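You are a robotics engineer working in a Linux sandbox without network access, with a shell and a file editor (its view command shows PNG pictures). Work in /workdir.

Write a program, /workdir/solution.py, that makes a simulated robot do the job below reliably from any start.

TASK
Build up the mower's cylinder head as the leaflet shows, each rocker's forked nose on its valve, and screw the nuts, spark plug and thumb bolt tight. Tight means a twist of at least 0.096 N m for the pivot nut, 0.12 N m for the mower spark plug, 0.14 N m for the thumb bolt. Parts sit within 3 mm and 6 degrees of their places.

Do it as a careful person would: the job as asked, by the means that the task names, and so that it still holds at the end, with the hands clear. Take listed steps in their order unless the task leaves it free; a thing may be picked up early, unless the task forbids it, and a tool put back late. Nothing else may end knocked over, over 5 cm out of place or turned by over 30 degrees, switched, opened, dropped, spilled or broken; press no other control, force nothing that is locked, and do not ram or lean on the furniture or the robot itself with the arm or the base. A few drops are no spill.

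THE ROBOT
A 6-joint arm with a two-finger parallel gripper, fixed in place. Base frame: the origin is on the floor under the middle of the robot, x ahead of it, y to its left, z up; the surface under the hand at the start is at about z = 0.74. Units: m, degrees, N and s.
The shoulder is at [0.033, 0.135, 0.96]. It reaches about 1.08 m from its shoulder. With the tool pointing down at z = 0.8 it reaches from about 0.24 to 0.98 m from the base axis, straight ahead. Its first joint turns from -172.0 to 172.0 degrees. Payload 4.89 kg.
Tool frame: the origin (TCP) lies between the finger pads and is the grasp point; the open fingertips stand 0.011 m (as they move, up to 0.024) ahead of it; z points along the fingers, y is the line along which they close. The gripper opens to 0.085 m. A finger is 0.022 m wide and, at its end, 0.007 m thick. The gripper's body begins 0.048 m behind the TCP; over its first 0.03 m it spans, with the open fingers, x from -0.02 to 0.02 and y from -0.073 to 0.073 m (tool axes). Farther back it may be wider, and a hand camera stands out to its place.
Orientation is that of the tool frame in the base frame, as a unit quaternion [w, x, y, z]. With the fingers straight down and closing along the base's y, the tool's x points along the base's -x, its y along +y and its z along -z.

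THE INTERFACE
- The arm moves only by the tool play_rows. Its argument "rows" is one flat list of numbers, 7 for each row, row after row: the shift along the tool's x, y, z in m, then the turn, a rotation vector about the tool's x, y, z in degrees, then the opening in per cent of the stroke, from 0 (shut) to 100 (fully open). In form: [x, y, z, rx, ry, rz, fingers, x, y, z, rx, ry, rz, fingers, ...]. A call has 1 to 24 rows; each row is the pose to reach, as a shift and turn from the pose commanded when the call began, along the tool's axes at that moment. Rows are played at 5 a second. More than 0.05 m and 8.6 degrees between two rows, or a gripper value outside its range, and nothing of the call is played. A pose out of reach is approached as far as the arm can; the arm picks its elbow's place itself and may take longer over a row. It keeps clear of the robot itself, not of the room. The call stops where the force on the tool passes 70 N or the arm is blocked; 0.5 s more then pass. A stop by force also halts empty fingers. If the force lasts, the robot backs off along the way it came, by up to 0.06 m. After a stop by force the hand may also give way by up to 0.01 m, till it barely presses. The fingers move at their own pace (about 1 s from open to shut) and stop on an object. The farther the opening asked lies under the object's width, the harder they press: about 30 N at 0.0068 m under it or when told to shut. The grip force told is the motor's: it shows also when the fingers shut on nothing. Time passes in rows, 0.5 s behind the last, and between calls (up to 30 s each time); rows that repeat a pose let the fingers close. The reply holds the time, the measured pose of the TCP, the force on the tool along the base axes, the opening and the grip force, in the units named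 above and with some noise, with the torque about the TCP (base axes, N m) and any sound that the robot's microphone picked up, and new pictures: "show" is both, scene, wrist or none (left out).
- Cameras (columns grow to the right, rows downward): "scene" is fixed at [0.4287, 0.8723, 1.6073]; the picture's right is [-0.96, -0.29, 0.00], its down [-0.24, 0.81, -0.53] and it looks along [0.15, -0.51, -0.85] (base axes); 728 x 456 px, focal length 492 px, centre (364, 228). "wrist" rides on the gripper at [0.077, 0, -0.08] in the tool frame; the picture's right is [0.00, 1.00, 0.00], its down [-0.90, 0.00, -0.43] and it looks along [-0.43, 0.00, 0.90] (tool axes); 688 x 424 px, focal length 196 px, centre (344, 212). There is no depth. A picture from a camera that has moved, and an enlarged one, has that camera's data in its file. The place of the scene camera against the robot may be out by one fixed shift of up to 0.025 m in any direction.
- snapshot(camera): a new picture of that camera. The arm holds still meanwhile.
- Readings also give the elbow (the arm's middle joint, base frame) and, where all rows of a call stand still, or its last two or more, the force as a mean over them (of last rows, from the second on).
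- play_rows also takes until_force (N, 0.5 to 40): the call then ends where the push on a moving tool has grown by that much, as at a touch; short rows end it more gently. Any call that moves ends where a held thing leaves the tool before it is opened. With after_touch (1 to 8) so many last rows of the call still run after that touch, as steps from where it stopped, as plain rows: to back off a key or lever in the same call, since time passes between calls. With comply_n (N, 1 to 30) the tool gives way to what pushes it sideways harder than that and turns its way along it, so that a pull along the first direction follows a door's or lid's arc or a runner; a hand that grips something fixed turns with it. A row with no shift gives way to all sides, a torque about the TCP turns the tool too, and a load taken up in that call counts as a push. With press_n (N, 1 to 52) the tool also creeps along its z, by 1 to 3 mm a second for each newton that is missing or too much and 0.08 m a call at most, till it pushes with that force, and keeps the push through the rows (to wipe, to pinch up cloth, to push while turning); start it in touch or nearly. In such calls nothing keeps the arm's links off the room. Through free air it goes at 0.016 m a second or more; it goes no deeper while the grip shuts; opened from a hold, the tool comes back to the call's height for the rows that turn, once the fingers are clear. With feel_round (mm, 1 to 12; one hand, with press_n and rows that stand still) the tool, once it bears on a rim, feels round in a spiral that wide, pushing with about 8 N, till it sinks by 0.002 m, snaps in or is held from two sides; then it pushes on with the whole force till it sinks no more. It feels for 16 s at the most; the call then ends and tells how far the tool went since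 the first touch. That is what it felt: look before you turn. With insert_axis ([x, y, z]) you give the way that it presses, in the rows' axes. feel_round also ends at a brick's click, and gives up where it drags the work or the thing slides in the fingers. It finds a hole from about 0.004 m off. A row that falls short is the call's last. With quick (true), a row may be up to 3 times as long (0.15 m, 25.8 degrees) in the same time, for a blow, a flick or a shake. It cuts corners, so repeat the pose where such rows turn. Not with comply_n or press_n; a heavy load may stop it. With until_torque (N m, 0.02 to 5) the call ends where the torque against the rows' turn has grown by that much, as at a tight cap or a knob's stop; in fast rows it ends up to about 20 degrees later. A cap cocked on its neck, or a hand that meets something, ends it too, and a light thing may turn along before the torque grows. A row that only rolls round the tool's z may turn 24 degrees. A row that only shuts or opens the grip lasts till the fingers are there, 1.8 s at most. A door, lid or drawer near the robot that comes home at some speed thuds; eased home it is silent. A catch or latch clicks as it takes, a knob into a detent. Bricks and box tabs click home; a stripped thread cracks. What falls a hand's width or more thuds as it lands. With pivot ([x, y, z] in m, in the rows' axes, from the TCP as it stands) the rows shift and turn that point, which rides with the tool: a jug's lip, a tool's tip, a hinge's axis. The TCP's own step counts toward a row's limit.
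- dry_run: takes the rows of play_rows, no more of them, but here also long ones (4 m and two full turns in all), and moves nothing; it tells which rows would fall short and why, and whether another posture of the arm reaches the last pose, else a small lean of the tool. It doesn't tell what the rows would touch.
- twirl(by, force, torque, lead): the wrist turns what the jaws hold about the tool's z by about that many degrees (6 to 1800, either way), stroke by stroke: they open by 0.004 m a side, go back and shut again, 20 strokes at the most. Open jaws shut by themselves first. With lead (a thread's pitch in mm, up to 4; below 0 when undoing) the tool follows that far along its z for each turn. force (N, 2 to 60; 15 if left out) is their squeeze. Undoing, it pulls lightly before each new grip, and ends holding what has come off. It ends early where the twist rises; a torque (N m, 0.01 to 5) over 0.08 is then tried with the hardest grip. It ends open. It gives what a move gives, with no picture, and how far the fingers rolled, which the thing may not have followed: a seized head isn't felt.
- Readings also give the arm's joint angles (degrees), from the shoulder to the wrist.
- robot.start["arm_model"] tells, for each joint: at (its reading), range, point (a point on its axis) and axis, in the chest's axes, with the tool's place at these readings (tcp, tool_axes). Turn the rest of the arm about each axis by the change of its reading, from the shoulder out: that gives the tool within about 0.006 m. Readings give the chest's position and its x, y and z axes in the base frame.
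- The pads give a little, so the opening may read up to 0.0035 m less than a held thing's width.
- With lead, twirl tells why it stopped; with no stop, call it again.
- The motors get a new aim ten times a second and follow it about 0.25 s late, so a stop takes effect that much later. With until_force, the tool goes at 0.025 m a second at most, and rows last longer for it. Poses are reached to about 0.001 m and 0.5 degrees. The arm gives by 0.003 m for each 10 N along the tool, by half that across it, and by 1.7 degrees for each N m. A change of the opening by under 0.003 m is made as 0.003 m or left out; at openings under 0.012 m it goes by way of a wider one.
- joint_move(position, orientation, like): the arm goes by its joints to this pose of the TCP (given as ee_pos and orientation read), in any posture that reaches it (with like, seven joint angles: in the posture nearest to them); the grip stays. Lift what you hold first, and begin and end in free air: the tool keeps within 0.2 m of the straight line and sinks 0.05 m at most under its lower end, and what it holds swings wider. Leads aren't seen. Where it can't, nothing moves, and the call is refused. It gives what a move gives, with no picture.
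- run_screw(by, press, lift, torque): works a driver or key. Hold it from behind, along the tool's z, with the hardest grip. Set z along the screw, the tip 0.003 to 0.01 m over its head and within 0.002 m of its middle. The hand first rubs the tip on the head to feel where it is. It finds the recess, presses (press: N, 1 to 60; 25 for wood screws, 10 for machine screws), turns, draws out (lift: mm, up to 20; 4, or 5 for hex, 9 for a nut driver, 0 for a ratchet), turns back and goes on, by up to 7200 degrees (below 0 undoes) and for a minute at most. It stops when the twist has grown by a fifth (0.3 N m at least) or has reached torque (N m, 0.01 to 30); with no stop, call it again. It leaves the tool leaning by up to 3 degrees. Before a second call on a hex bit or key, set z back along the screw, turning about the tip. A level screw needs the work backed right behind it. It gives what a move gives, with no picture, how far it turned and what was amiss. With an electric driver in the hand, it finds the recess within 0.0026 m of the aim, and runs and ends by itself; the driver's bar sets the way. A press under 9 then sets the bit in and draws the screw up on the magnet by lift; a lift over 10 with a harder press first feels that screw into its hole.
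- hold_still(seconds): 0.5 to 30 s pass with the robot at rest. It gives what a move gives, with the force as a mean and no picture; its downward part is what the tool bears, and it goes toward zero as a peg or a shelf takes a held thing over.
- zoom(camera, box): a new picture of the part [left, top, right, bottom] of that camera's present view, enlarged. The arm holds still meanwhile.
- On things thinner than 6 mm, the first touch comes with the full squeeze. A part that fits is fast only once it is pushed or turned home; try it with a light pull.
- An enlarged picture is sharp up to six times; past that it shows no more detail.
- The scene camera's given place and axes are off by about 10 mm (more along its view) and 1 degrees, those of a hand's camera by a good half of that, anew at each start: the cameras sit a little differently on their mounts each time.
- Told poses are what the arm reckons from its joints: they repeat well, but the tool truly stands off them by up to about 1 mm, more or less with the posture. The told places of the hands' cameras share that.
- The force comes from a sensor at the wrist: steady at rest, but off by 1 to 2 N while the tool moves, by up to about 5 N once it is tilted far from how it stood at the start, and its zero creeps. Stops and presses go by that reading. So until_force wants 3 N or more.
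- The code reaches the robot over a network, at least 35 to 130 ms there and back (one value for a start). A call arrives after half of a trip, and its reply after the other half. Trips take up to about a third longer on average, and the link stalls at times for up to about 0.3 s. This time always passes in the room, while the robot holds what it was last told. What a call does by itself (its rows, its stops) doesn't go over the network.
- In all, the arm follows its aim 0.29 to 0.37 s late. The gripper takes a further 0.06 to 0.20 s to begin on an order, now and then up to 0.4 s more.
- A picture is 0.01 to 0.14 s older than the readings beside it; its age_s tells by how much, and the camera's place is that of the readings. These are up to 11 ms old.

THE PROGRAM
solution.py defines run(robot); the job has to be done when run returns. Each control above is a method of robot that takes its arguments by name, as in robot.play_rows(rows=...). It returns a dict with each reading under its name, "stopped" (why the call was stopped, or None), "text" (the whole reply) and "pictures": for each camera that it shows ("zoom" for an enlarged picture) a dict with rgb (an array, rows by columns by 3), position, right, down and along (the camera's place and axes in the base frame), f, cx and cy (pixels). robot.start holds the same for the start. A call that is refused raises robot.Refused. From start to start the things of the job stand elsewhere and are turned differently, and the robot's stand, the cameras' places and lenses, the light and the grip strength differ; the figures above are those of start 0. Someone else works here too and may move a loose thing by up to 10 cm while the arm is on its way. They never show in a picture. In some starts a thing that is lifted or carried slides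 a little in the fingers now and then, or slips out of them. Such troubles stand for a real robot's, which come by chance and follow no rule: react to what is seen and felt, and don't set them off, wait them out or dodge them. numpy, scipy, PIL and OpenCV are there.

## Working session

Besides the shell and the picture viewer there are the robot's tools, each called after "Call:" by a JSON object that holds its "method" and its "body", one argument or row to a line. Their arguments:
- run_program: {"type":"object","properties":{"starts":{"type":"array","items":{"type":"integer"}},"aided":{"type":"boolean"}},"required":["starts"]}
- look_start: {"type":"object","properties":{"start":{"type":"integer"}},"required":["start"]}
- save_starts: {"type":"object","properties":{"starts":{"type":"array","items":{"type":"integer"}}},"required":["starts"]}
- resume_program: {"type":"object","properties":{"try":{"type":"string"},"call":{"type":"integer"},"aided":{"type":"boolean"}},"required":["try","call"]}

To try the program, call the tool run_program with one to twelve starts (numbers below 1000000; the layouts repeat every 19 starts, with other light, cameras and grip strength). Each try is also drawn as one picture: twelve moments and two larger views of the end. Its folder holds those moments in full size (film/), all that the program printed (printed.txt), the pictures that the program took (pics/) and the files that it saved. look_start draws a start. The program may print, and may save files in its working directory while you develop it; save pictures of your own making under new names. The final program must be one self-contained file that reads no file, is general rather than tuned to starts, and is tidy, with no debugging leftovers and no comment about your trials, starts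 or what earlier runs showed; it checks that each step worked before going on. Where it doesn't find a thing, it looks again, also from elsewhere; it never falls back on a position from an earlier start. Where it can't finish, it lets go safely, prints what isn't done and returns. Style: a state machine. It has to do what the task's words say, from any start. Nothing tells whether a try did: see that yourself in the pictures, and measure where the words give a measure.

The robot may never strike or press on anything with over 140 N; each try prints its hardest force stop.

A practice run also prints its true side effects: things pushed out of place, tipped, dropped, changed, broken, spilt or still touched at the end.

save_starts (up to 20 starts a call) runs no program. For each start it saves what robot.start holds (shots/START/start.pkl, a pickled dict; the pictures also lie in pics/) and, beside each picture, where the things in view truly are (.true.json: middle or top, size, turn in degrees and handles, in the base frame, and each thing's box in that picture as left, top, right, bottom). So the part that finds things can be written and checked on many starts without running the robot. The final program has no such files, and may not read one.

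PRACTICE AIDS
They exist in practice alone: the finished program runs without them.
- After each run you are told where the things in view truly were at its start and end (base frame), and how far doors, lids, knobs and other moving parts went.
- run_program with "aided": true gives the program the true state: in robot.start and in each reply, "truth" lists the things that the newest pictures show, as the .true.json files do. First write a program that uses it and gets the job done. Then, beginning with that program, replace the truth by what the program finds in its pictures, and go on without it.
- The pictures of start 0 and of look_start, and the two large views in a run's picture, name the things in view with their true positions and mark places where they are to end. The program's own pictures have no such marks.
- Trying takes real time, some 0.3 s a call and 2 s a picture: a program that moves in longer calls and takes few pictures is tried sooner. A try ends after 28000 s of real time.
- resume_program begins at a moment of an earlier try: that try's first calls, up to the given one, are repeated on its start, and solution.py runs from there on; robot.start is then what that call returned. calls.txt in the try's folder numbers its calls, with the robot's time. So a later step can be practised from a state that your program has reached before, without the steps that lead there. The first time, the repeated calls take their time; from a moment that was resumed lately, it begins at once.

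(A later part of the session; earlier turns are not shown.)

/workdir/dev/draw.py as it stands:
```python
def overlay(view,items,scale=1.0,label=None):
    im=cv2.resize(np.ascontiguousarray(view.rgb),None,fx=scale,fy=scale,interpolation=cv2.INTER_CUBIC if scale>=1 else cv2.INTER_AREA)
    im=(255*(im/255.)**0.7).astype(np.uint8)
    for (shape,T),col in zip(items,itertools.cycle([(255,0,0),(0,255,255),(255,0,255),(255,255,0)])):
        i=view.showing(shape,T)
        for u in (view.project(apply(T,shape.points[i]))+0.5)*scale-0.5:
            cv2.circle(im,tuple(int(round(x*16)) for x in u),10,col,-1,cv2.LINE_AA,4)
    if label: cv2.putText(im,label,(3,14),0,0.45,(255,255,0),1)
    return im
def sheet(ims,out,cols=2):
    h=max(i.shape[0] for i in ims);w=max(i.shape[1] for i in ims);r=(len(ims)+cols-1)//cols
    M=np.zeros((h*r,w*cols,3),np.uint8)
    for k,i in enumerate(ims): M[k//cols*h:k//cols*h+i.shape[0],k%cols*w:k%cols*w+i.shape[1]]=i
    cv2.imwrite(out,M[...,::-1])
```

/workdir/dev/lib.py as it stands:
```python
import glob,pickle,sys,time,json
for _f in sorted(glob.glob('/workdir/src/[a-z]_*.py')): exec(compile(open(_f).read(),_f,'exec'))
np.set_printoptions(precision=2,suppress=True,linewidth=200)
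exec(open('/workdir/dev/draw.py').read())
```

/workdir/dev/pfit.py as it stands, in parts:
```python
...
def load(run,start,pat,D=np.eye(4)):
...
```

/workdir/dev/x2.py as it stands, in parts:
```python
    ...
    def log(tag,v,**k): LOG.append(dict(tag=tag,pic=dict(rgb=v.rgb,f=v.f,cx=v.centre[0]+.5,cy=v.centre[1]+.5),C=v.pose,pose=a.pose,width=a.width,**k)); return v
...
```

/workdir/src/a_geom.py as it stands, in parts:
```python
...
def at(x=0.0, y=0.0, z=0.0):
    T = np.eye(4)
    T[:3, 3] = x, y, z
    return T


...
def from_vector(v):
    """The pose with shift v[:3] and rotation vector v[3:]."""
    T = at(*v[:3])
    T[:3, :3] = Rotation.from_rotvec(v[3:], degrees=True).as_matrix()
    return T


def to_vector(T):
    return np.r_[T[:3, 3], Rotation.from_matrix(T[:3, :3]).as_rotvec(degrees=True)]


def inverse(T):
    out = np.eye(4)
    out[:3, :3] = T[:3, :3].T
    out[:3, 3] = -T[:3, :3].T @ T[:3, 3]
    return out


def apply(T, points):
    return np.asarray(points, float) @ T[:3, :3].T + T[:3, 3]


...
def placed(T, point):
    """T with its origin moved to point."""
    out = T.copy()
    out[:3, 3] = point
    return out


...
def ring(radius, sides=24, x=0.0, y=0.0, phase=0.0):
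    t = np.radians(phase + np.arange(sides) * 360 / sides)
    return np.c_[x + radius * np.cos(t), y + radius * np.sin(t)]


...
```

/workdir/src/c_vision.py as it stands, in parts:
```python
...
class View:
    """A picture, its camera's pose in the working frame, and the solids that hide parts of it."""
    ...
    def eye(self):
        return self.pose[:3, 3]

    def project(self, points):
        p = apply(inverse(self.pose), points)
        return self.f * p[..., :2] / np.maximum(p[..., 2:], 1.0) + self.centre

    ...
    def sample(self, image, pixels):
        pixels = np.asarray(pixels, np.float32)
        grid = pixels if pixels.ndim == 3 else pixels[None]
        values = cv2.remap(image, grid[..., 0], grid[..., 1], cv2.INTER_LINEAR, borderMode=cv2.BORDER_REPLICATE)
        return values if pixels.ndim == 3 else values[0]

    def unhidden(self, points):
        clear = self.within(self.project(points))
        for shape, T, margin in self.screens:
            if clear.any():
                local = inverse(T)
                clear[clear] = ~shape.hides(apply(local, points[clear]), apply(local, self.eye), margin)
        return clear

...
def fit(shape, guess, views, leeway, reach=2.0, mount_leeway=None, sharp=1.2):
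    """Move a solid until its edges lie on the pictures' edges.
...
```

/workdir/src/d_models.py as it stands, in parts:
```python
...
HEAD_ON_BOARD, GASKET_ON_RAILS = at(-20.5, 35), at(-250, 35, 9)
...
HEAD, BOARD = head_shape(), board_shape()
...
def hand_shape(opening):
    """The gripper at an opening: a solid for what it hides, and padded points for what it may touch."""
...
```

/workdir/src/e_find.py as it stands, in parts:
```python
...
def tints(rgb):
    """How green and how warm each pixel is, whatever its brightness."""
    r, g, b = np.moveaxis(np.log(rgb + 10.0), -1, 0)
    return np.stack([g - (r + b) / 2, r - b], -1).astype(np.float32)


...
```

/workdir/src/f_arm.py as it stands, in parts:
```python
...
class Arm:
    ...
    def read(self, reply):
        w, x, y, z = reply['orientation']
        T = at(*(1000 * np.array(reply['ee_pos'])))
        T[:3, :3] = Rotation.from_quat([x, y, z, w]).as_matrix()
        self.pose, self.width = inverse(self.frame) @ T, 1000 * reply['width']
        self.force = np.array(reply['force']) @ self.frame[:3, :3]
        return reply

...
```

Call:
{"method": "run_program", "body": {
  "starts": [19,20,22,24,26,27,30,31,32,34],
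  "aided": true
}}

```text
start 19: the program ran to its end; ended at 81 s after 50 calls; force stops 0; side effects: none; picture: runs/010_start19/film.png
truly, at the start (base frame, m): cover gasket middle [0.677, 0.6, 0.762], turned -90.0 degrees; push rod middle [0.554, 0.185, 0.799], turned -90.0 degrees; rocker arm middle [0.613, 0.696, 0.758], turned -14.0 degrees; push rod middle [0.554, 0.139, 0.799], turned -90.0 degrees; rocker arm middle [0.512, 0.339, 0.758], turned 90.0 degrees; valve cover middle [0.638, 0.07, 0.784], turned -174.0 degrees; pivot nut middle [0.537, 0.474, 0.758], turned -68.0 degrees; pivot nut middle [0.79, 0.387, 0.748], turned -6.0 degrees; mower spark plug middle [0.552, 0.085, 0.806], turned -90.0 degrees; thumb bolt middle [0.509, 0.191, 0.755], turned 129.0 degrees; mower cylinder head middle [0.677, 0.342, 0.815], turned -90.0 degrees; engine board middle [0.642, 0.35, 0.761], turned -90.0 degrees
truly, at the end (base frame, m): cover gasket middle [0.677, 0.6, 0.762], turned -90.0 degrees; push rod middle [0.554, 0.185, 0.799], turned -90.0 degrees; rocker arm middle [0.613, 0.696, 0.758], turned -14.0 degrees; push rod middle [0.554, 0.139, 0.799], turned -90.0 degrees; rocker arm middle [0.512, 0.339, 0.758], turned 90.0 degrees; valve cover middle [0.638, 0.07, 0.784], turned -174.0 degrees; pivot nut middle [0.537, 0.474, 0.758], turned -68.0 degrees; pivot nut middle [0.79, 0.387, 0.748], turned -6.0 degrees; mower spark plug middle [0.552, 0.085, 0.806], turned -90.0 degrees; thumb bolt middle [0.509, 0.191, 0.755], turned 129.0 degrees; engine board middle [0.642, 0.35, 0.761], turned -90.0 degrees; mower cylinder head middle [0.677, 0.342, 0.815], turned -90.0 degrees; engine leaflet middle [0.951, 0.342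, 0.873], turned -99.0 degrees
cal 0.45 [ 0.18  2.23 -6.18  0.31 -0.81 -0.57] [2.37 3.65 1.59]
board 0.66 [-20.    37.05   0.22   0.03   0.04  -0.07]

start 20: the program ran to its end; ended at 82 s after 50 calls; force stops 0; side effects: none; picture: runs/010_start20/film.png
truly, at the start (base frame, m): cover gasket middle [0.677, 0.45, 0.762], turned -90.0 degrees; push rod middle [0.554, 0.035, 0.799], turned -90.0 degrees; rocker arm middle [0.554, 0.531, 0.758], turned -41.0 degrees; push rod middle [0.554, -0.011, 0.799], turned -90.0 degrees; rocker arm middle [0.484, 0.359, 0.745], turned 179.0 degrees; valve cover middle [0.705, -0.097, 0.784], turned 57.0 degrees; pivot nut middle [0.49, 0.202, 0.748], turned -24.0 degrees; pivot nut middle [0.787, 0.325, 0.748], turned 90.0 degrees; mower spark plug middle [0.552, -0.065, 0.806], turned -90.0 degrees; thumb bolt middle [0.631, 0.037, 0.761], turned 15.0 degrees; mower cylinder head middle [0.677, 0.192, 0.815], turned -90.0 degrees; engine board middle [0.642, 0.2, 0.761], turned -90.0 degrees
truly, at the end (base frame, m): cover gasket middle [0.677, 0.45, 0.762], turned -90.0 degrees; push rod middle [0.554, 0.035, 0.799], turned -90.0 degrees; rocker arm middle [0.554, 0.531, 0.758], turned -41.0 degrees; push rod middle [0.554, -0.011, 0.799], turned -90.0 degrees; rocker arm middle [0.484, 0.359, 0.745], turned 179.0 degrees; valve cover middle [0.705, -0.097, 0.784], turned 57.0 degrees; pivot nut middle [0.49, 0.202, 0.748], turned -24.0 degrees; pivot nut middle [0.787, 0.325, 0.748], turned 90.0 degrees; mower spark plug middle [0.552, -0.065, 0.806], turned -90.0 degrees; thumb bolt middle [0.631, 0.037, 0.761], turned 15.0 degrees; mower cylinder head middle [0.677, 0.192, 0.815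], turned -90.0 degrees; engine board middle [0.642, 0.2, 0.761], turned -90.0 degrees; engine leaflet middle [0.918, 0.273, 0.873], turned -90.0 degrees; red tape gun middle [0.865, -0.275, 0.769], turned 0.0 degrees
cal 0.71 [-5.48 -0.23  2.82  0.16  0.01  0.61] [0.39 0.15 0.31]
board 0.65 [-19.78  36.34  -0.25   0.     0.    -0.21]

start 22: the program crashed; ended at 40 s after 24 calls; force stops 0; side effects: none; picture: runs/010_start22/film.png
truly, at the start (base frame, m): cover gasket middle [0.514, 0.514, 0.762], turned -45.0 degrees; push rod middle [0.721, 0.133, 0.799], turned -45.0 degrees; rocker arm middle [0.403, 0.586, 0.752], turned 179.0 degrees; push rod middle [0.753, 0.101, 0.799], turned -45.0 degrees; rocker arm middle [0.65, 0.502, 0.758], turned 34.0 degrees; valve cover middle [0.971, 0.159, 0.784], turned 121.0 degrees; pivot nut middle [0.337, 0.455, 0.758], turned -74.0 degrees; pivot nut middle [0.761, 0.201, 0.758], turned 78.0 degrees; mower spark plug middle [0.79, 0.061, 0.806], turned -45.0 degrees; thumb bolt middle [0.875, -0.015, 0.754], turned -11.0 degrees
truly, at the end (base frame, m): cover gasket middle [0.514, 0.514, 0.762], turned -45.0 degrees; push rod middle [0.721, 0.133, 0.799], turned -45.0 degrees; rocker arm middle [0.403, 0.586, 0.752], turned 179.0 degrees; push rod middle [0.753, 0.101, 0.799], turned -45.0 degrees; rocker arm middle [0.65, 0.502, 0.758], turned 34.0 degrees; valve cover middle [0.971, 0.159, 0.784], turned 121.0 degrees; pivot nut middle [0.337, 0.455, 0.758], turned -74.0 degrees; pivot nut middle [0.761, 0.201, 0.758], turned 78.0 degrees; mower spark plug middle [0.79, 0.061, 0.806], turned -45.0 degrees; thumb bolt middle [0.875, -0.015, 0.754], turned -11.0 degrees; red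 tape gun middle [1.16, 0.135, 0.769], turned 45.0 degrees
cal 0.07 [0.97 1.57 0.86 0.65 0.   0.13] [0.26 0.8  1.81]
board 0.13 [-22.35  38.75  -0.03   0.     0.     0.14]
Traceback (most recent call last):
  File "solution.py", line 748, in run
    try: go(robot)
         ~~^^^^^^^
  File "solution.py", line 770, in go
    log('survey',c.look(apply(B,[x,y,0.]),165,310))
                 ~~~~~~^^^^^^^^^^^^^^^^^^^^^^^^^^^
  File "solution.py", line 743, in look
    self.travel(self.viewpoint(point[None] if targets is None else targets, distance, earlier, without))
                ~~~~~~~~~~~~~~^^^^^^^^^^^^^^^^^^^^^^^^^^^^^^^^^^^^^^^^^^^^^^^^^^^^^^^^^^^^^^^^^^^^^^^^^
  File "solution.py", line 738, in viewpoint
    raise Trouble('no place to look from')
<run_path>.Trouble: no place to look from

start 24: the program ran to its end; ended at 75 s after 50 calls; force stops 0; side effects: none; picture: runs/010_start24/film.png
truly, at the start (base frame, m): cover gasket middle [0.727, 0.55, 0.762], turned -90.0 degrees; push rod middle [0.604, 0.135, 0.799], turned -90.0 degrees; rocker arm middle [0.616, 0.544, 0.758], turned -72.0 degrees; push rod middle [0.604, 0.089, 0.799], turned -90.0 degrees; rocker arm middle [0.737, 0.65, 0.758], turned -143.0 degrees; valve cover middle [0.731, 0.036, 0.784], turned -140.0 degrees; pivot nut middle [0.584, 0.315, 0.758], turned 98.0 degrees; pivot nut middle [0.599, 0.254, 0.758], turned 101.0 degrees; mower spark plug middle [0.602, 0.035, 0.806], turned -90.0 degrees; thumb bolt middle [0.586, -0.08, 0.756], turned -58.0 degrees
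truly, at the end (base frame, m): cover gasket middle [0.727, 0.55, 0.762], turned -90.0 degrees; push rod middle [0.604, 0.135, 0.799], turned -90.0 degrees; rocker arm middle [0.616, 0.544, 0.758], turned -72.0 degrees; push rod middle [0.604, 0.089, 0.799], turned -90.0 degrees; rocker arm middle [0.737, 0.65, 0.758], turned -143.0 degrees; valve cover middle [0.731, 0.036, 0.784], turned -140.0 degrees; pivot nut middle [0.584, 0.315, 0.758], turned 98.0 degrees; pivot nut middle [0.599, 0.254, 0.758], turned 101.0 degrees; mower spark plug middle [0.602, 0.035, 0.806], turned -90.0 degrees; thumb bolt middle [0.586, -0.08, 0.756], turned -58.0 degrees; red tape gun middle [0.915, -0.175, 0.769], turned 0.0 degrees; engine board middle [0.692, 0.3, 0.761], turned -90.0 degrees; mower cylinder head middle [0.727, 0.292, 0.815], turned -90.0 degrees
cal 0.72 [ 3.62 -0.72  2.31 -0.59 -0.08  0.69] [0.24 0.31 0.27]
board 0.71 [-21.8   35.3   -0.36   0.02   0.06   0.04]

start 26: the program ran to its end; ended at 80 s after 50 calls; force stops 0; side effects: none; picture: runs/010_start26/film.png
truly, at the start (base frame, m): cover gasket middle [0.656, -0.443, 0.762], turned -135.0 degrees; push rod middle [0.275, -0.65, 0.799], turned -135.0 degrees; rocker arm middle [0.647, -0.268, 0.758], turned 161.0 degrees; push rod middle [0.243, -0.682, 0.799], turned -135.0 degrees; rocker arm middle [0.436, -0.51, 0.758], turned 127.0 degrees; valve cover middle [0.268, -0.879, 0.784], turned -44.0 degrees; pivot nut middle [0.61, -0.556, 0.758], turned -125.0 degrees; pivot nut middle [0.526, -0.424, 0.758], turned 58.0 degrees; mower spark plug middle [0.203, -0.719, 0.806], turned -135.0 degrees; thumb bolt middle [0.34, -0.814, 0.762], turned 146.0 degrees
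truly, at the end (base frame, m): cover gasket middle [0.656, -0.443, 0.762], turned -135.0 degrees; push rod middle [0.275, -0.65, 0.799], turned -135.0 degrees; rocker arm middle [0.647, -0.268, 0.758], turned 161.0 degrees; push rod middle [0.243, -0.682, 0.799], turned -135.0 degrees; rocker arm middle [0.436, -0.51, 0.758], turned 127.0 degrees; valve cover middle [0.268, -0.879, 0.784], turned -44.0 degrees; pivot nut middle [0.61, -0.556, 0.758], turned -125.0 degrees; pivot nut middle [0.526, -0.424, 0.758], turned 58.0 degrees; mower spark plug middle [0.203, -0.719, 0.806], turned -135.0 degrees; thumb bolt middle [0.34, -0.814, 0.762], turned 146.0 degrees; mower cylinder head middle [0.474, -0.625, 0.815], turned -135.0 degrees; engine board middle [0.454, -0.595, 0.761], turned -135.0 degrees; red tape gun middle [0.277, -1.089, 0.769], turned -45.0 degrees; engine leaflet middle [0.694, -0.779, 0.873], turned -125.0 degrees
cal 0.75 [ 6.82 -0.48 -0.96  0.15 -1.12  0.06] [0.35 0.35 0.32]
board 0.73 [-20.96  35.05   0.34   0.02   0.03   0.03]

start 27: the program ran to its end; ended at 83 s after 50 calls; force stops 0; side effects: none; picture: runs/010_start27/film.png
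truly, at the start (base frame, m): cover gasket middle [0.827, 0.55, 0.762], turned -90.0 degrees; push rod middle [0.704, 0.135, 0.799], turned -90.0 degrees; rocker arm middle [0.708, 0.424, 0.758], turned -72.0 degrees; push rod middle [0.704, 0.089, 0.799], turned -90.0 degrees; rocker arm middle [0.68, 0.615, 0.758], turned 126.0 degrees; valve cover middle [0.834, -0.017, 0.784], turned -7.0 degrees; pivot nut middle [0.692, 0.33, 0.758], turned -121.0 degrees; pivot nut middle [0.781, 0.659, 0.758], turned -76.0 degrees; mower spark plug middle [0.702, 0.035, 0.806], turned -90.0 degrees; thumb bolt middle [0.699, 0.212, 0.762], turned -63.0 degrees
truly, at the end (base frame, m): cover gasket middle [0.827, 0.55, 0.762], turned -90.0 degrees; push rod middle [0.704, 0.135, 0.799], turned -90.0 degrees; rocker arm middle [0.708, 0.424, 0.758], turned -72.0 degrees; push rod middle [0.704, 0.089, 0.799], turned -90.0 degrees; rocker arm middle [0.68, 0.615, 0.758], turned 126.0 degrees; valve cover middle [0.834, -0.017, 0.784], turned -7.0 degrees; pivot nut middle [0.692, 0.33, 0.758], turned -121.0 degrees; pivot nut middle [0.781, 0.659, 0.758], turned -76.0 degrees; mower spark plug middle [0.702, 0.035, 0.806], turned -90.0 degrees; thumb bolt middle [0.699, 0.212, 0.762], turned -63.0 degrees; engine board middle [0.792, 0.3, 0.761], turned -90.0 degrees; mower cylinder head middle [0.827, 0.292, 0.815], turned -90.0 degrees; engine leaflet middle [1.055, 0.267, 0.873], turned -87.0 degrees
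cal 0.7 [ 0.1  -3.06  0.66 -0.05  0.17 -0.01] [0.23 0.33 0.37]
board 0.62 [-20.7   35.13   0.73  -0.     0.03  -0.06]

start 30: the program ran to its end; ended at 80 s after 51 calls; force stops 0; side effects: none; picture: runs/010_start30/film.png
truly, at the start (base frame, m): cover gasket middle [0.777, 0.55, 0.762], turned -90.0 degrees; push rod middle [0.654, 0.135, 0.799], turned -90.0 degrees; rocker arm middle [0.612, 0.641, 0.758], turned -97.0 degrees; push rod middle [0.654, 0.089, 0.799], turned -90.0 degrees; rocker arm middle [0.595, 0.315, 0.752], turned -91.0 degrees; valve cover middle [0.757, -0.017, 0.784], turned -8.0 degrees; pivot nut middle [0.636, 0.391, 0.758], turned 135.0 degrees; pivot nut middle [0.615, 0.275, 0.758], turned 125.0 degrees; mower spark plug middle [0.652, 0.035, 0.806], turned -90.0 degrees; thumb bolt middle [0.652, 0.194, 0.762], turned -77.0 degrees
truly, at the end (base frame, m): cover gasket middle [0.777, 0.55, 0.762], turned -90.0 degrees; push rod middle [0.654, 0.135, 0.799], turned -90.0 degrees; rocker arm middle [0.612, 0.641, 0.758], turned -97.0 degrees; push rod middle [0.654, 0.089, 0.799], turned -90.0 degrees; rocker arm middle [0.595, 0.315, 0.752], turned -91.0 degrees; valve cover middle [0.757, -0.017, 0.784], turned -8.0 degrees; pivot nut middle [0.636, 0.391, 0.758], turned 135.0 degrees; pivot nut middle [0.615, 0.275, 0.758], turned 125.0 degrees; mower spark plug middle [0.652, 0.035, 0.806], turned -90.0 degrees; thumb bolt middle [0.652, 0.194, 0.762], turned -77.0 degrees; mower cylinder head middle [0.777, 0.292, 0.815], turned -90.0 degrees; engine board middle [0.742, 0.3, 0.761], turned -90.0 degrees; engine leaflet middle [1.03, 0.289, 0.873], turned -92.0 degrees
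cal 0.45 [ 2.71  1.99 -1.81  0.03 -0.06  0.26] [2.51 0.36 1.27]
board 0.61 [-21.29  35.83  -0.     0.03   0.03   0.02]

start 31: the program ran to its end; ended at 84 s after 51 calls; force stops 0; side effects: none; picture: runs/010_start31/film.png
truly, at the start (base frame, m): cover gasket middle [0.677, 0.5, 0.762], turned -90.0 degrees; push rod middle [0.554, 0.085, 0.799], turned -90.0 degrees; rocker arm middle [0.558, 0.536, 0.758], turned -85.0 degrees; push rod middle [0.554, 0.039, 0.799], turned -90.0 degrees; rocker arm middle [0.543, 0.454, 0.758], turned -178.0 degrees; valve cover middle [0.729, -0.045, 0.784], turned -100.0 degrees; pivot nut middle [0.5, 0.454, 0.748], turned 9.0 degrees; pivot nut middle [0.678, 0.575, 0.758], turned 53.0 degrees; mower spark plug middle [0.552, -0.015, 0.806], turned -90.0 degrees; thumb bolt middle [0.481, -0.153, 0.749], turned -176.0 degrees; mower cylinder head middle [0.677, 0.242, 0.815], turned -90.0 degrees; engine board middle [0.642, 0.25, 0.761], turned -90.0 degrees
truly, at the end (base frame, m): cover gasket middle [0.677, 0.5, 0.762], turned -90.0 degrees; push rod middle [0.554, 0.085, 0.799], turned -90.0 degrees; rocker arm middle [0.558, 0.536, 0.758], turned -85.0 degrees; push rod middle [0.554, 0.039, 0.799], turned -90.0 degrees; rocker arm middle [0.543, 0.454, 0.758], turned -178.0 degrees; valve cover middle [0.729, -0.045, 0.784], turned -100.0 degrees; pivot nut middle [0.5, 0.454, 0.748], turned 9.0 degrees; pivot nut middle [0.678, 0.575, 0.758], turned 53.0 degrees; mower spark plug middle [0.552, -0.015, 0.806], turned -90.0 degrees; thumb bolt middle [0.481, -0.153, 0.749], turned -176.0 degrees; red tape gun middle [0.865, -0.225, 0.769], turned 0.0 degrees
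cal 0.73 [ 2.12 -0.51 14.63  0.28  0.19  0.  ] [0.17 0.12 0.18]
board 0.68 [-20.41  35.44   0.47   0.01   0.06  -0.05]

start 32: the program ran to its end; ended at 81 s after 51 calls; force stops 0; side effects: none; picture: runs/010_start32/film.png
truly, at the start (base frame, m): cover gasket middle [0.727, 0.45, 0.762], turned -90.0 degrees; push rod middle [0.604, 0.035, 0.799], turned -90.0 degrees; rocker arm middle [0.646, 0.536, 0.758], turned 58.0 degrees; push rod middle [0.604, -0.011, 0.799], turned -90.0 degrees; rocker arm middle [0.733, 0.56, 0.758], turned -130.0 degrees; valve cover middle [0.71, -0.022, 0.784], turned 52.0 degrees; pivot nut middle [0.806, 0.339, 0.758], turned 167.0 degrees; pivot nut middle [0.537, 0.569, 0.748], turned 84.0 degrees; mower spark plug middle [0.602, -0.065, 0.806], turned -90.0 degrees; thumb bolt middle [0.646, -0.165, 0.755], turned 35.0 degrees; mower cylinder head middle [0.727, 0.192, 0.815], turned -90.0 degrees; engine board middle [0.692, 0.2, 0.761], turned -90.0 degrees
truly, at the end (base frame, m): cover gasket middle [0.727, 0.45, 0.762], turned -90.0 degrees; push rod middle [0.604, 0.035, 0.799], turned -90.0 degrees; rocker arm middle [0.646, 0.536, 0.758], turned 58.0 degrees; push rod middle [0.604, -0.011, 0.799], turned -90.0 degrees; rocker arm middle [0.733, 0.56, 0.758], turned -130.0 degrees; valve cover middle [0.71, -0.022, 0.784], turned 52.0 degrees; pivot nut middle [0.806, 0.339, 0.758], turned 167.0 degrees; pivot nut middle [0.537, 0.569, 0.748], turned 84.0 degrees; mower spark plug middle [0.602, -0.065, 0.806], turned -90.0 degrees; thumb bolt middle [0.646, -0.165, 0.755], turned 35.0 degrees; red tape gun middle [0.915, -0.275, 0.769], turned 0.0 degrees; engine board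 middle [0.692, 0.2, 0.761], turned -90.0 degrees; mower cylinder head middle [0.727, 0.192, 0.815], turned -90.0 degrees; engine leaflet middle [0.955, 0.112, 0.873], turned -91.0 degrees
cal 0.69 [-2.05 -1.65  2.33  0.31 -0.68 -0.55] [0.54 0.4  0.44]
board 0.69 [-20.14  35.18   0.32   0.02  -0.    -0.01]

start 34: the program ran to its end; ended at 84 s after 51 calls; force stops 0; side effects: none; picture: runs/010_start34/film.png
truly, at the start (base frame, m): cover gasket middle [0.727, 0.6, 0.762], turned -90.0 degrees; push rod middle [0.604, 0.185, 0.799], turned -90.0 degrees; rocker arm middle [0.75, 0.701, 0.758], turned 147.0 degrees; push rod middle [0.604, 0.139, 0.799], turned -90.0 degrees; rocker arm middle [0.583, 0.635, 0.758], turned -174.0 degrees; valve cover middle [0.758, 0.123, 0.784], turned -167.0 degrees; pivot nut middle [0.543, 0.484, 0.748], turned -164.0 degrees; pivot nut middle [0.68, 0.707, 0.758], turned 166.0 degrees; mower spark plug middle [0.602, 0.085, 0.806], turned -90.0 degrees; thumb bolt middle [0.757, -0.008, 0.755], turned 179.0 degrees
truly, at the end (base frame, m): cover gasket middle [0.727, 0.6, 0.762], turned -90.0 degrees; push rod middle [0.604, 0.185, 0.799], turned -90.0 degrees; rocker arm middle [0.75, 0.701, 0.758], turned 147.0 degrees; push rod middle [0.604, 0.139, 0.799], turned -90.0 degrees; rocker arm middle [0.583, 0.635, 0.758], turned -174.0 degrees; valve cover middle [0.758, 0.123, 0.784], turned -167.0 degrees; pivot nut middle [0.543, 0.484, 0.748], turned -164.0 degrees; pivot nut middle [0.68, 0.707, 0.758], turned 166.0 degrees; mower spark plug middle [0.602, 0.085, 0.806], turned -90.0 degrees; thumb bolt middle [0.757, -0.008, 0.755], turned 179.0 degrees; red tape gun middle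 [0.915, -0.125, 0.769], turned 0.0 degrees; engine board middle [0.692, 0.35, 0.761], turned -90.0 degrees; mower cylinder head middle [0.727, 0.342, 0.815], turned -90.0 degrees
cal 0.73 [-3.89  2.23 -1.3   0.51  0.26 -0.3 ] [1.23 0.74 0.91]
board 0.73 [-20.19  35.29  -0.13   0.03  -0.04  -0.09]
```

```bash
cd /workdir; python3 - <<'EOF'
exec(open('/workdir/dev/lib.py').read())
ims=[]
for s in (22,19,30,34):
    L=pickle.load(open(f'/workdir/runs/010_start{s}/log.pkl','rb')); T=[l for l in L if l['tag']=='truth']
    for l in L[:3]:
        v=View(l['pic'],l['C']@(T[0]['D'] if T else np.eye(4))); ims.append(overlay(v,[(HEAD,T[0]['H'])] if T and l['tag']=='cal' else [],.6,f"{s} {l['tag']}"))
sheet(ims,'/workdir/v/a.png',3)
EOF
```

```text
(no output)
```

View /workdir/v/a.png

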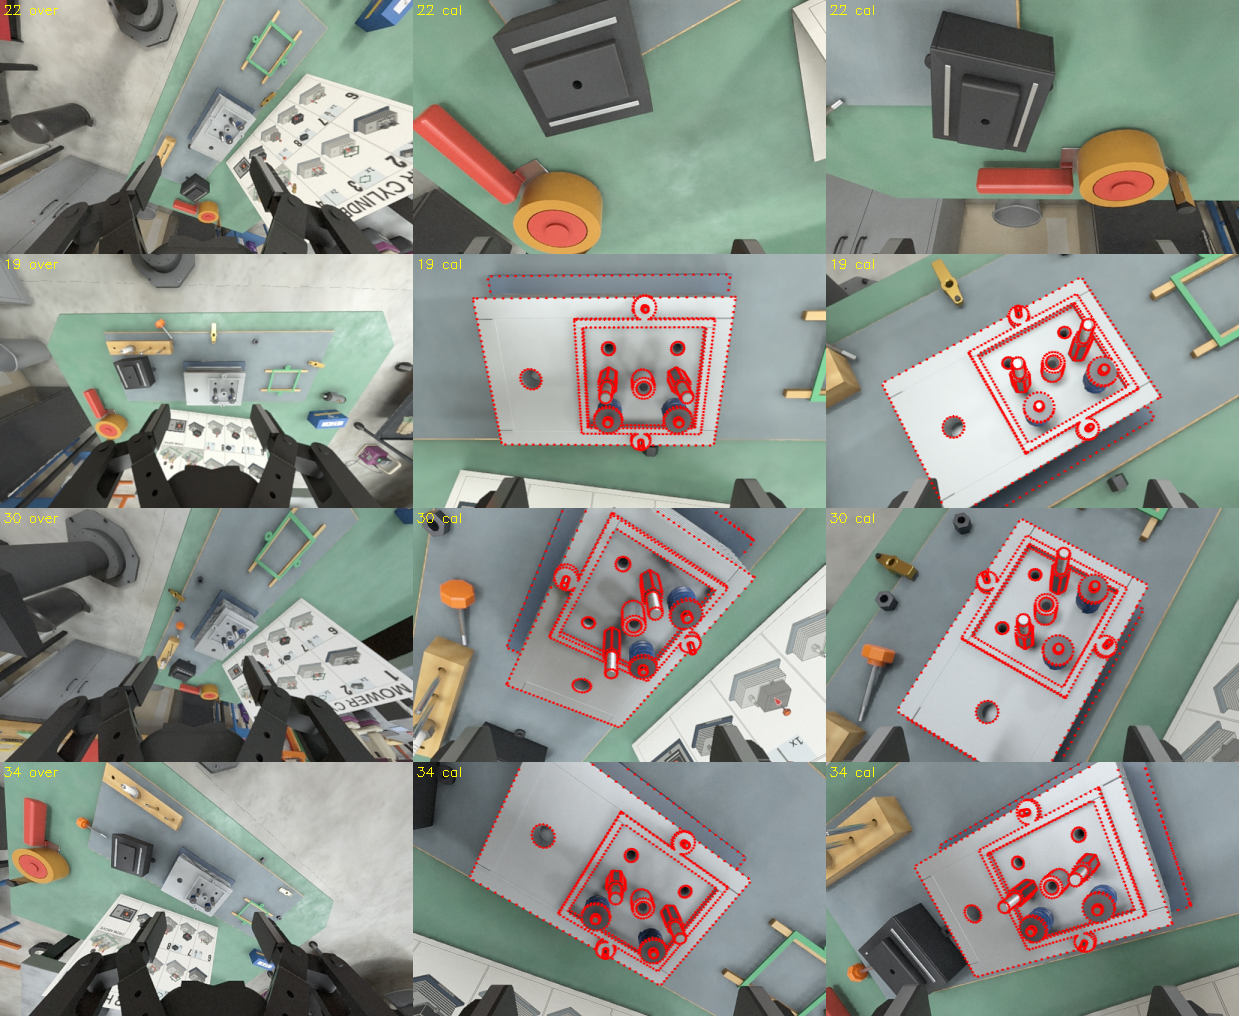

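```bash
cd /workdir; python3 - <<'EOF'
exec(open('/workdir/dev/lib.py').read())
for s in (19,30,34,32):
    L=pickle.load(open(f'/workdir/runs/010_start{s}/log.pkl','rb')); T=L[[l['tag'] for l in L].index('truth')]
    ages=[json.load(open(f)).get('age_s') for f in sorted(glob.glob(f'/workdir/runs/010_start{s}/pics/*zoom*.json'))]
    print(s,ages[:4])
    for l in L[1:5]:
        v=View(l['pic'],l['C']@T['D'],[(hand_shape(85)[0],l['pose'],1)]); H,sc,_=fit(HEAD,T['H'],[v],(8,8,8,2,2,2),6); print('  ',round(sc,2),to_vector(inverse(T['H'])@H))
EOF
head -12 runs/010_start19/calls.txt; ls runs/010_start19/pics | head -5; cat runs/010_start19/pics/$(ls runs/010_start19/pics | grep json | sed -n 5p) | head -c 900
```

```text
19 [0.024, 0.047, 0.025, 0.038]
   0.75 [ 0.11 -0.04 -0.07 -0.11 -0.17 -0.05]
   0.74 [ 0.23 -0.86 -1.37 -0.17  0.31 -0.08]
   0.42 [ 3.31  0.43  1.31  0.07 -0.49  0.01]
   0.68 [ 1.65  0.86  1.97 -0.36 -0.1  -0.1 ]
30 [0.037, 0.017, 0.028, 0.029]
   0.66 [ 0.15 -0.04 -0.16 -0.03 -0.02 -0.03]
   0.74 [ 0.21  0.17  0.21  0.06 -0.13  0.01]
   0.73 [ 2.52  5.23 -0.35  0.13  0.04 -0.04]
   0.29 [-3.51  0.63 -2.41 -0.29  0.6  -0.02]
34 [0.021, 0.021, 0.044, 0.045]
   0.77 [ 0.08  0.18 -0.15  0.04 -0.04 -0.02]
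   0.75 [-1.23 -0.75  0.91 -0.32  0.49  0.11]
   0.74 [ 0.    0.02 -0.02  0.04  0.03 -0.03]
   0.73 [-0.23 -0.08  0.32  0.05  0.07  0.03]
32 [0.04, 0.037, 0.036, 0.015]
   0.69 [ 0.07  0.41  0.04  0.17 -0.04 -0.07]
   0.74 [-0.56  0.14  0.46  0.03  0.14 -0.01]
   0.72 [-0.14 -0.05 -0.03  0.06  0.17 -0.04]
   0.68 [-0.19  0.48 -0.21  0.27  0.01 -0.13]
1 4.0 s play_rows
2 4.1 s snapshot
3 8.6 s play_rows
4 8.7 s zoom
5 11.3 s play_rows
6 11.4 s zoom
7 15.1 s play_rows
8 15.1 s zoom
9 18.2 s play_rows
10 18.2 s zoom
11 21.8 s play_rows
12 21.9 s zoom
000_scene.json
000_scene.png
000_wrist.json
000_wrist.png
002_wrist.json
{"position": [0.7384, 0.3237, 1.0505], "right": [0.4985, 0.8669, 0.0001], "down": [0.8555, -0.4919, -0.162], "along": [-0.1405, 0.0808, -0.9868], "f": 499.0, "cx": 342.9, "cy": 278.4, "age_s": 0.047}
```

```bash
cd /workdir; cat > dev/t_cal.py <<'EOF'
exec(open('/workdir/dev/lib.py').read())
from scipy.optimize import least_squares
for s in (19,30,34,32,20):
    L=pickle.load(open(f'/workdir/runs/010_start{s}/log.pkl','rb')); T=L[[l['tag'] for l in L].index('truth')]
    X=[];Cs=[]
    for l in L[1:5]:
        v=View(l['pic'],l['C'],[(hand_shape(85)[0],l['pose'],1)])
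        H,sc,_=max((fit(HEAD,at(x,y)@T['H'],[v],(15,15,15,2,2,2),7) for x in(-8,0,8) for y in(-8,0,8)),key=lambda r:r[1]); print('  ',round(sc,2),to_vector(inverse(T['H'])@H))
        X.append(inverse(l['C'])@H); Cs.append(l['C'])
    f=lambda p:np.concatenate([to_vector(inverse(T['H']@from_vector(p[6:]))@C@from_vector(p[:6])@x)*(1,1,1,1.5,1.5,1.5) for C,x in zip(Cs,X)]+[p[:6]*(.02,.02,.02,.2,.2,.2)])
    r=least_squares(f,np.zeros(12)); print(s,'D',r.x[:6],'H',r.x[6:]); print(r.fun[:24].reshape(4,6))
EOF
python3 dev/t_cal.py
```

```text
   0.75 [-4.69  2.36 -5.93  0.21  0.81 -0.21]
   0.74 [-4.41  0.28 -7.36  0.45  0.77 -0.77]
   0.69 [ 8.29  5.09 -4.17  1.03  0.06  0.02]
   0.68 [ 0.2   7.6  -2.22  0.38  0.54  0.25]
19 D [-2.39 -2.2  -9.4  -0.33 -0.82 -0.24] H [ 2.17 -2.09  1.94  0.36 -0.14 -0.34]
[[ 0.13  0.15 -0.16  0.25  0.16 -0.01]
 [-0.01 -0.3  -0.3  -0.02  0.12 -0.09]
 [-0.09  0.35  0.31 -0.18 -0.2   0.02]
 [-0.03 -0.2   0.15 -0.05 -0.08  0.07]]
   0.66 [ 1.38 -2.62 -2.77 -0.12 -0.1   0.21]
   0.74 [-0.36 -3.08 -1.28  0.17 -0.1   0.26]
   0.73 [ 4.98  6.39 -2.95  0.22 -0.05  0.2 ]
   0.71 [-1.71 10.21 -3.27  0.08  0.19  0.19]
30 D [ 6.67  3.16 -1.49  0.16 -0.08  0.28] H [-1.36  3.64 -0.14 -0.05  0.02 -0.04]
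[[-0.05 -0.04  0.26 -0.06  0.12 -0.03]
 [-0.01  0.12  0.    0.04 -0.07  0.05]
 [ 0.24  0.06 -0.01  0.11 -0.06 -0.03]
 [-0.17 -0.14 -0.25 -0.09  0.02  0.01]]
   0.77 [-2.98 -0.17 -1.61  0.52  0.14 -0.4 ]
   0.75 [-2.48  1.53 -1.66  0.17  0.12 -0.07]
   0.74 [ 2.24  1.35 -2.59 -0.32 -0.46 -0.22]
   0.73 [-2.13  3.22 -0.79  0.55 -0.08 -0.35]
34 D [-2.76  1.98 -1.09  0.48 -0.02 -0.02] H [-0.27  0.01 -0.03 -0.04  0.06 -0.34]
[[ 0.39  0.37 -0.42  0.26 -0.29 -0.08]
 [-0.7  -0.53  0.58 -0.32  0.36  0.17]
 [ 0.4  -0.14 -0.3  -0.17 -0.15 -0.05]
 [-0.09  0.3   0.14  0.22  0.09 -0.04]]
   0.69 [-6.26  2.63  3.5   0.48  0.81 -0.28]
   0.74 [-2.27  7.45  1.86  0.94  0.28 -0.09]
   0.73 [-3.36  6.28  1.79  0.61  0.51 -0.7 ]
   0.68 [-3.63 -4.88  3.62 -0.3   0.69  0.12]
32 D [-2.37 -2.31  2.57  0.17 -0.51 -0.59] H [-0.65  0.42 -0.23  0.26  0.17  0.05]
[[ 0.16  0.18 -0.03  0.07 -0.1  -0.01]
 [-0.06  0.13  0.3  -0.1  -0.01  0.15]
 [-0.02 -0.14 -0.05  0.    0.13 -0.12]
 [-0.08 -0.17 -0.22  0.04 -0.02 -0.02]]
   0.7 [-4.06 -2.64  2.66  0.27 -0.11  0.52]
   0.74 [-4.15 -3.9   2.94  0.04  0.24  0.6 ]
   0.71 [ 3.29 -3.45  2.94  0.28  0.26  0.5 ]
   0.68 [-0.9  -5.3   2.24  0.13 -0.13  0.61]
20 D [-5.54 -0.57  3.19  0.08  0.05  0.3 ] H [-0.19  0.04 -0.23  0.02  0.05  0.34]
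[[ 0.16  0.24 -0.3   0.13 -0.07 -0.1 ]
 [-0.07 -0.11  0.18 -0.03  0.19 -0.07]
 [-0.03  0.08  0.15  0.15  0.03 -0.04]
 [-0.06 -0.21 -0.03 -0.26 -0.15  0.21]]
```

```bash
cd /workdir; python3 - <<'EOF'
exec(open('/workdir/dev/lib.py').read())
ims=[];im2=[]
for s in (19,20,24,26,27,30,31,32,34):
    L=pickle.load(open(f'/workdir/runs/010_start{s}/log.pkl','rb'))
    S=[l for l in L if l['tag']=='survey']; ims.append(cv2.resize(S[(s*3)%8]['pic']['rgb'],None,fx=.6,fy=.6,interpolation=cv2.INTER_AREA))
    if s in(20,30,31,32,34): im2+=[cv2.resize(l['pic']['rgb'][:,132:556],None,fx=.243,fy=.243,interpolation=cv2.INTER_AREA) for l in L if l['tag']=='close']
sheet(ims,'/workdir/v/a.png',3); sheet(im2,'/workdir/v/b.png',12)
cv2.imwrite('/workdir/v/a.png',np.vstack([cv2.imread('/workdir/v/a.png')[:,:1236],cv2.imread('/workdir/v/b.png')[:,:1236]]))
EOF
```

```text
(no output)
```

View /workdir/v/a.png

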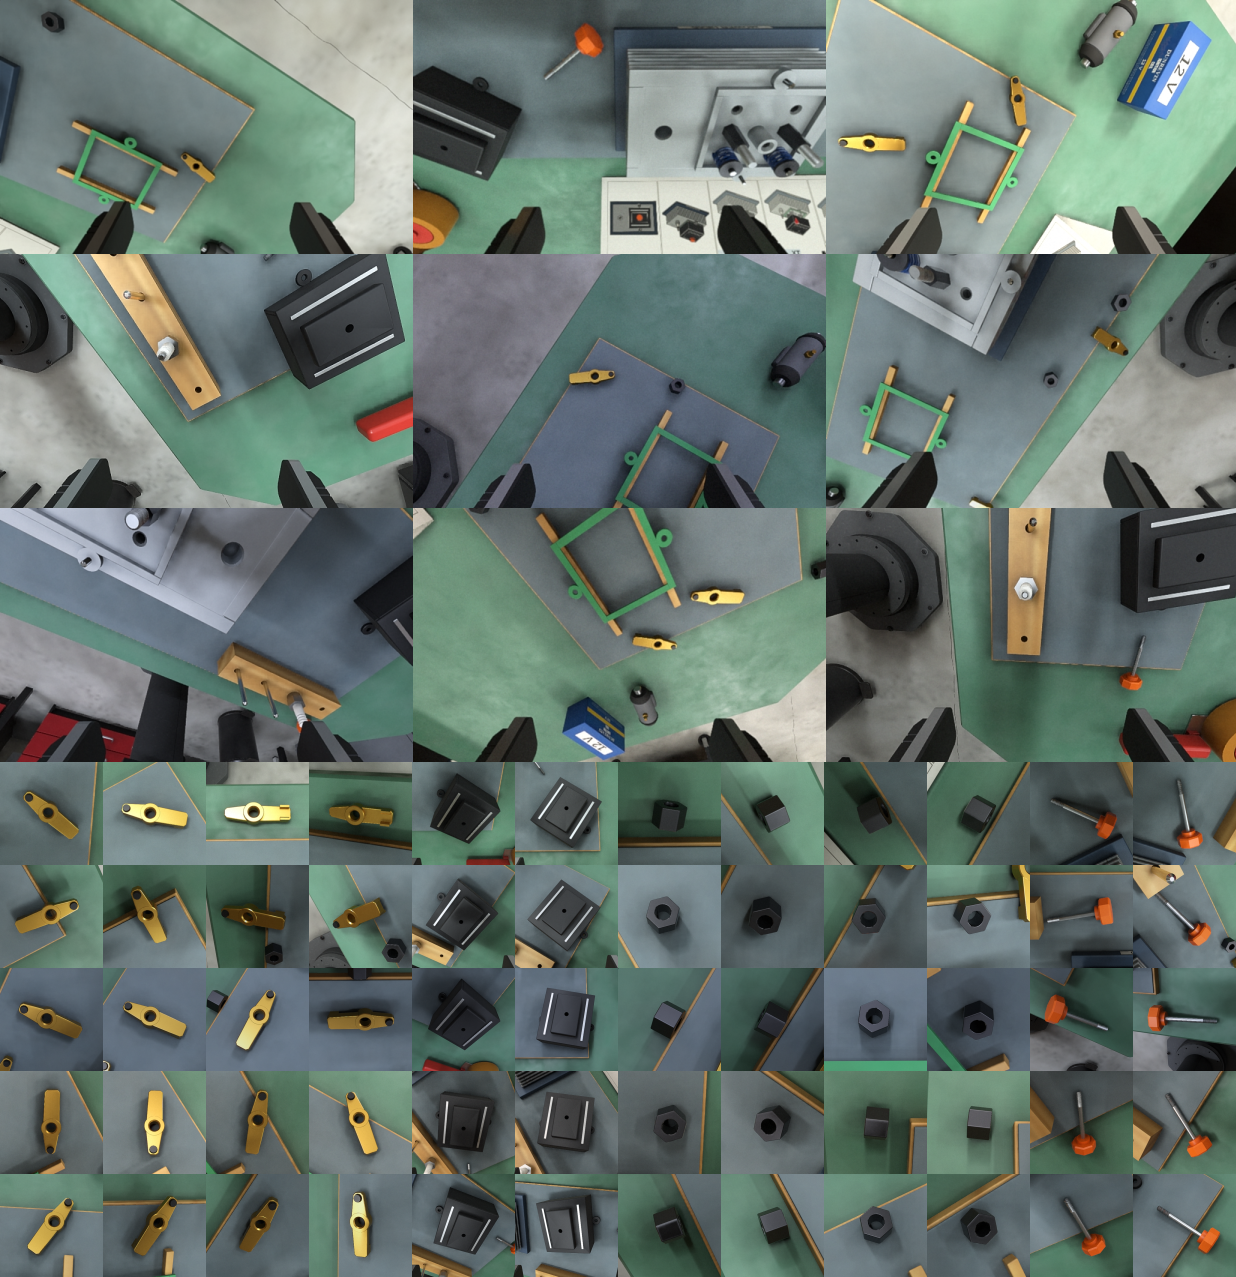

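```bash
cd /workdir; cat > dev/data.py <<'EOF'
STARTS=(19,20,24,26,27,30,31,32,34)
def load10(s):
    """log of a survey run, with the camera recalibrated"""
    import os
    L=pickle.load(open(f'/workdir/runs/010_start{s}/log.pkl','rb')); T=L[[l['tag'] for l in L].index('truth')]
    fix={19:([-2.39,-2.2,-9.4,-.33,-.82,-.24],[2.17,-2.09,1.94,0,0,-.34]),30:([6.67,3.16,-1.49,.16,-.08,.28],[-1.36,3.64,-.14,0,0,0])}
    if s in fix:
        for l in L:
            if l['tag'] in('survey','close'): l['C']=l['C']@inverse(T['D'])@from_vector(fix[s][0])
        T['H']=T['H']@from_vector(fix[s][1]); T['B']=placed(T['H']@inverse(HEAD_ON_BOARD),[*(T['H']@inverse(HEAD_ON_BOARD))[:2,3],0])
    return L,T
def mkview(l,T): return View(l['pic'],l['C'],[(hand_shape(round(l['width']))[0],l['pose'],.8),(HEAD,T['H'],.3),(BOARD,T['B'],.3)])
EOF
python3 - <<'EOF'
exec(open('/workdir/dev/lib.py').read()); exec(open('/workdir/dev/data.py').read())
from collections import defaultdict
R=defaultdict(list)
for s in STARTS:
    L,T=load10(s); B=T['B']
    for l in L:
        if l['tag']!='survey': continue
        v=mkview(l,T); lg=np.log(v.soft+10); F=np.dstack([tints(v.soft),lg.mean(2)])
        def S(P):
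            P=np.array(P,float); P=P[v.unhidden(P+[0,0,1])]; return v.sample(F,v.project(P)) if len(P) else np.zeros((0,3))
        b=S(apply(B,[(x,y,0) for x in range(-350,360,20) for y in range(-120,130,20)])); ref=np.median(b,0); R['ref'].append(ref[None]); R['board'].append(b-ref)
        R['table'].append(S(apply(B,[(x,y,-12) for x in range(-400,400,20) for y in(-165,-150)]))-ref)
        R['wood'].append(S(apply(B,[(x,-100,30) for x in range(155,340,10)]+[(x,y,9) for x in(-320,-310,-190,-180) for y in(-4,74)]))-ref)
        R['deck'].append(S(apply(T['H'],[(x,y,78) for x in(60,110) for y in range(-50,50,10)]))-ref)
        for n,P,tilt,size in T['things']:
            if 'gasket' in n: R['gasket'].append(S(apply(P,[(x,y,1) for x in(-46.5,46.5) for y in range(-30,30,10)]))-ref)
            if 'rocker' in n and tilt==0: R['rocker'].append(S(apply(P,[(x,y,3) for x in(-2,2) for y in(10,16,22)]))-ref)
            if 'nut' in n and tilt==0: R['nut'].append(S(apply(P,np.c_[ring(6.5,6),[6.3]*6]))-ref)
            if 'valve' in n: R['cover'].append(S(apply(P,[(x,y,32) for x in(-25,25) for y in(-10,10)]))-ref)
            if 'plug' in n: R['plug'].append(S(apply(P,[(0,0,z) for z in(8,14,20)]))-ref)
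        r=lg[...,0]-lg[...,1]-(ref[1]/2-ref[0]); 
        for n,P,tilt,size in T['things']:
            if 'bolt' in n and v.unhidden(P[None,:3,3]+[0,0,15])[0]:
                u=v.project(P[:3,3]).astype(int); w=np.s_[max(0,u[1]-60):u[1]+60,max(0,u[0]-60):u[0]+60]; R['knob'].append(F[w][r[w]>.45][::20]-ref)
for k,x in R.items():
    x=np.vstack(x); print(f'{k:7s}',len(x),'green',np.percentile(x[:,0],[3,25,50,75,97]),'warm',np.percentile(x[:,1],[3,25,50,75,97]),'light',np.percentile(x[:,2],[3,25,50,75,97]))
EOF
```

```text
ref     72 green [-0.02  0.03  0.04  0.05  0.06] warm [-0.27 -0.19 -0.15 -0.11 -0.04] light [4.34 4.66 4.76 4.87 5.08]
board   9276 green [-0.04 -0.    0.    0.    0.03] warm [-0.03 -0.01  0.    0.01  0.13] light [-1.05 -0.16  0.    0.09  0.29]
table   1650 green [0.13 0.17 0.19 0.21 0.23] warm [-0.04 -0.02 -0.    0.01  0.09] light [-0.37 -0.07  0.01  0.14  0.37]
wood    740 green [-0.02  0.06  0.08  0.09  0.13] warm [0.17 0.69 0.8  0.88 1.  ] light [-0.28  0.15  0.27  0.37  0.61]
deck    444 green [-0.03 -0.03 -0.02 -0.02 -0.01] warm [0.06 0.1  0.11 0.12 0.16] light [-0.01  0.33  0.49  0.61  0.79]
gasket  371 green [0.4  0.44 0.46 0.48 0.5 ] warm [-0.15 -0.13 -0.11 -0.1  -0.08] light [-0.21 -0.07 -0.02  0.03  0.11]
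rocker  248 green [-0.    0.23  0.24  0.24  0.25] warm [0.19 1.01 1.11 1.19 1.25] light [-0.47 -0.1   0.09  0.32  0.68]
cover   95 green [-0.05 -0.04 -0.03 -0.03 -0.02] warm [0.03 0.08 0.09 0.11 0.12] light [-0.87 -0.64 -0.46 -0.33 -0.1 ]
nut     212 green [-0.06 -0.05 -0.05 -0.04 -0.02] warm [0.04 0.07 0.08 0.1  0.15] light [-0.97 -0.74 -0.43 -0.23  0.21]
plug    72 green [-0.04 -0.02 -0.02 -0.02 -0.01] warm [0.02 0.15 0.17 0.19 0.23] light [0.21 0.54 0.62 0.7  1.03]
knob    1103 green [-0.2  -0.09 -0.02  0.05  0.16] warm [0.72 1.31 1.63 1.92 2.24] light [-0.96 -0.44 -0.16  0.03  0.26]
```

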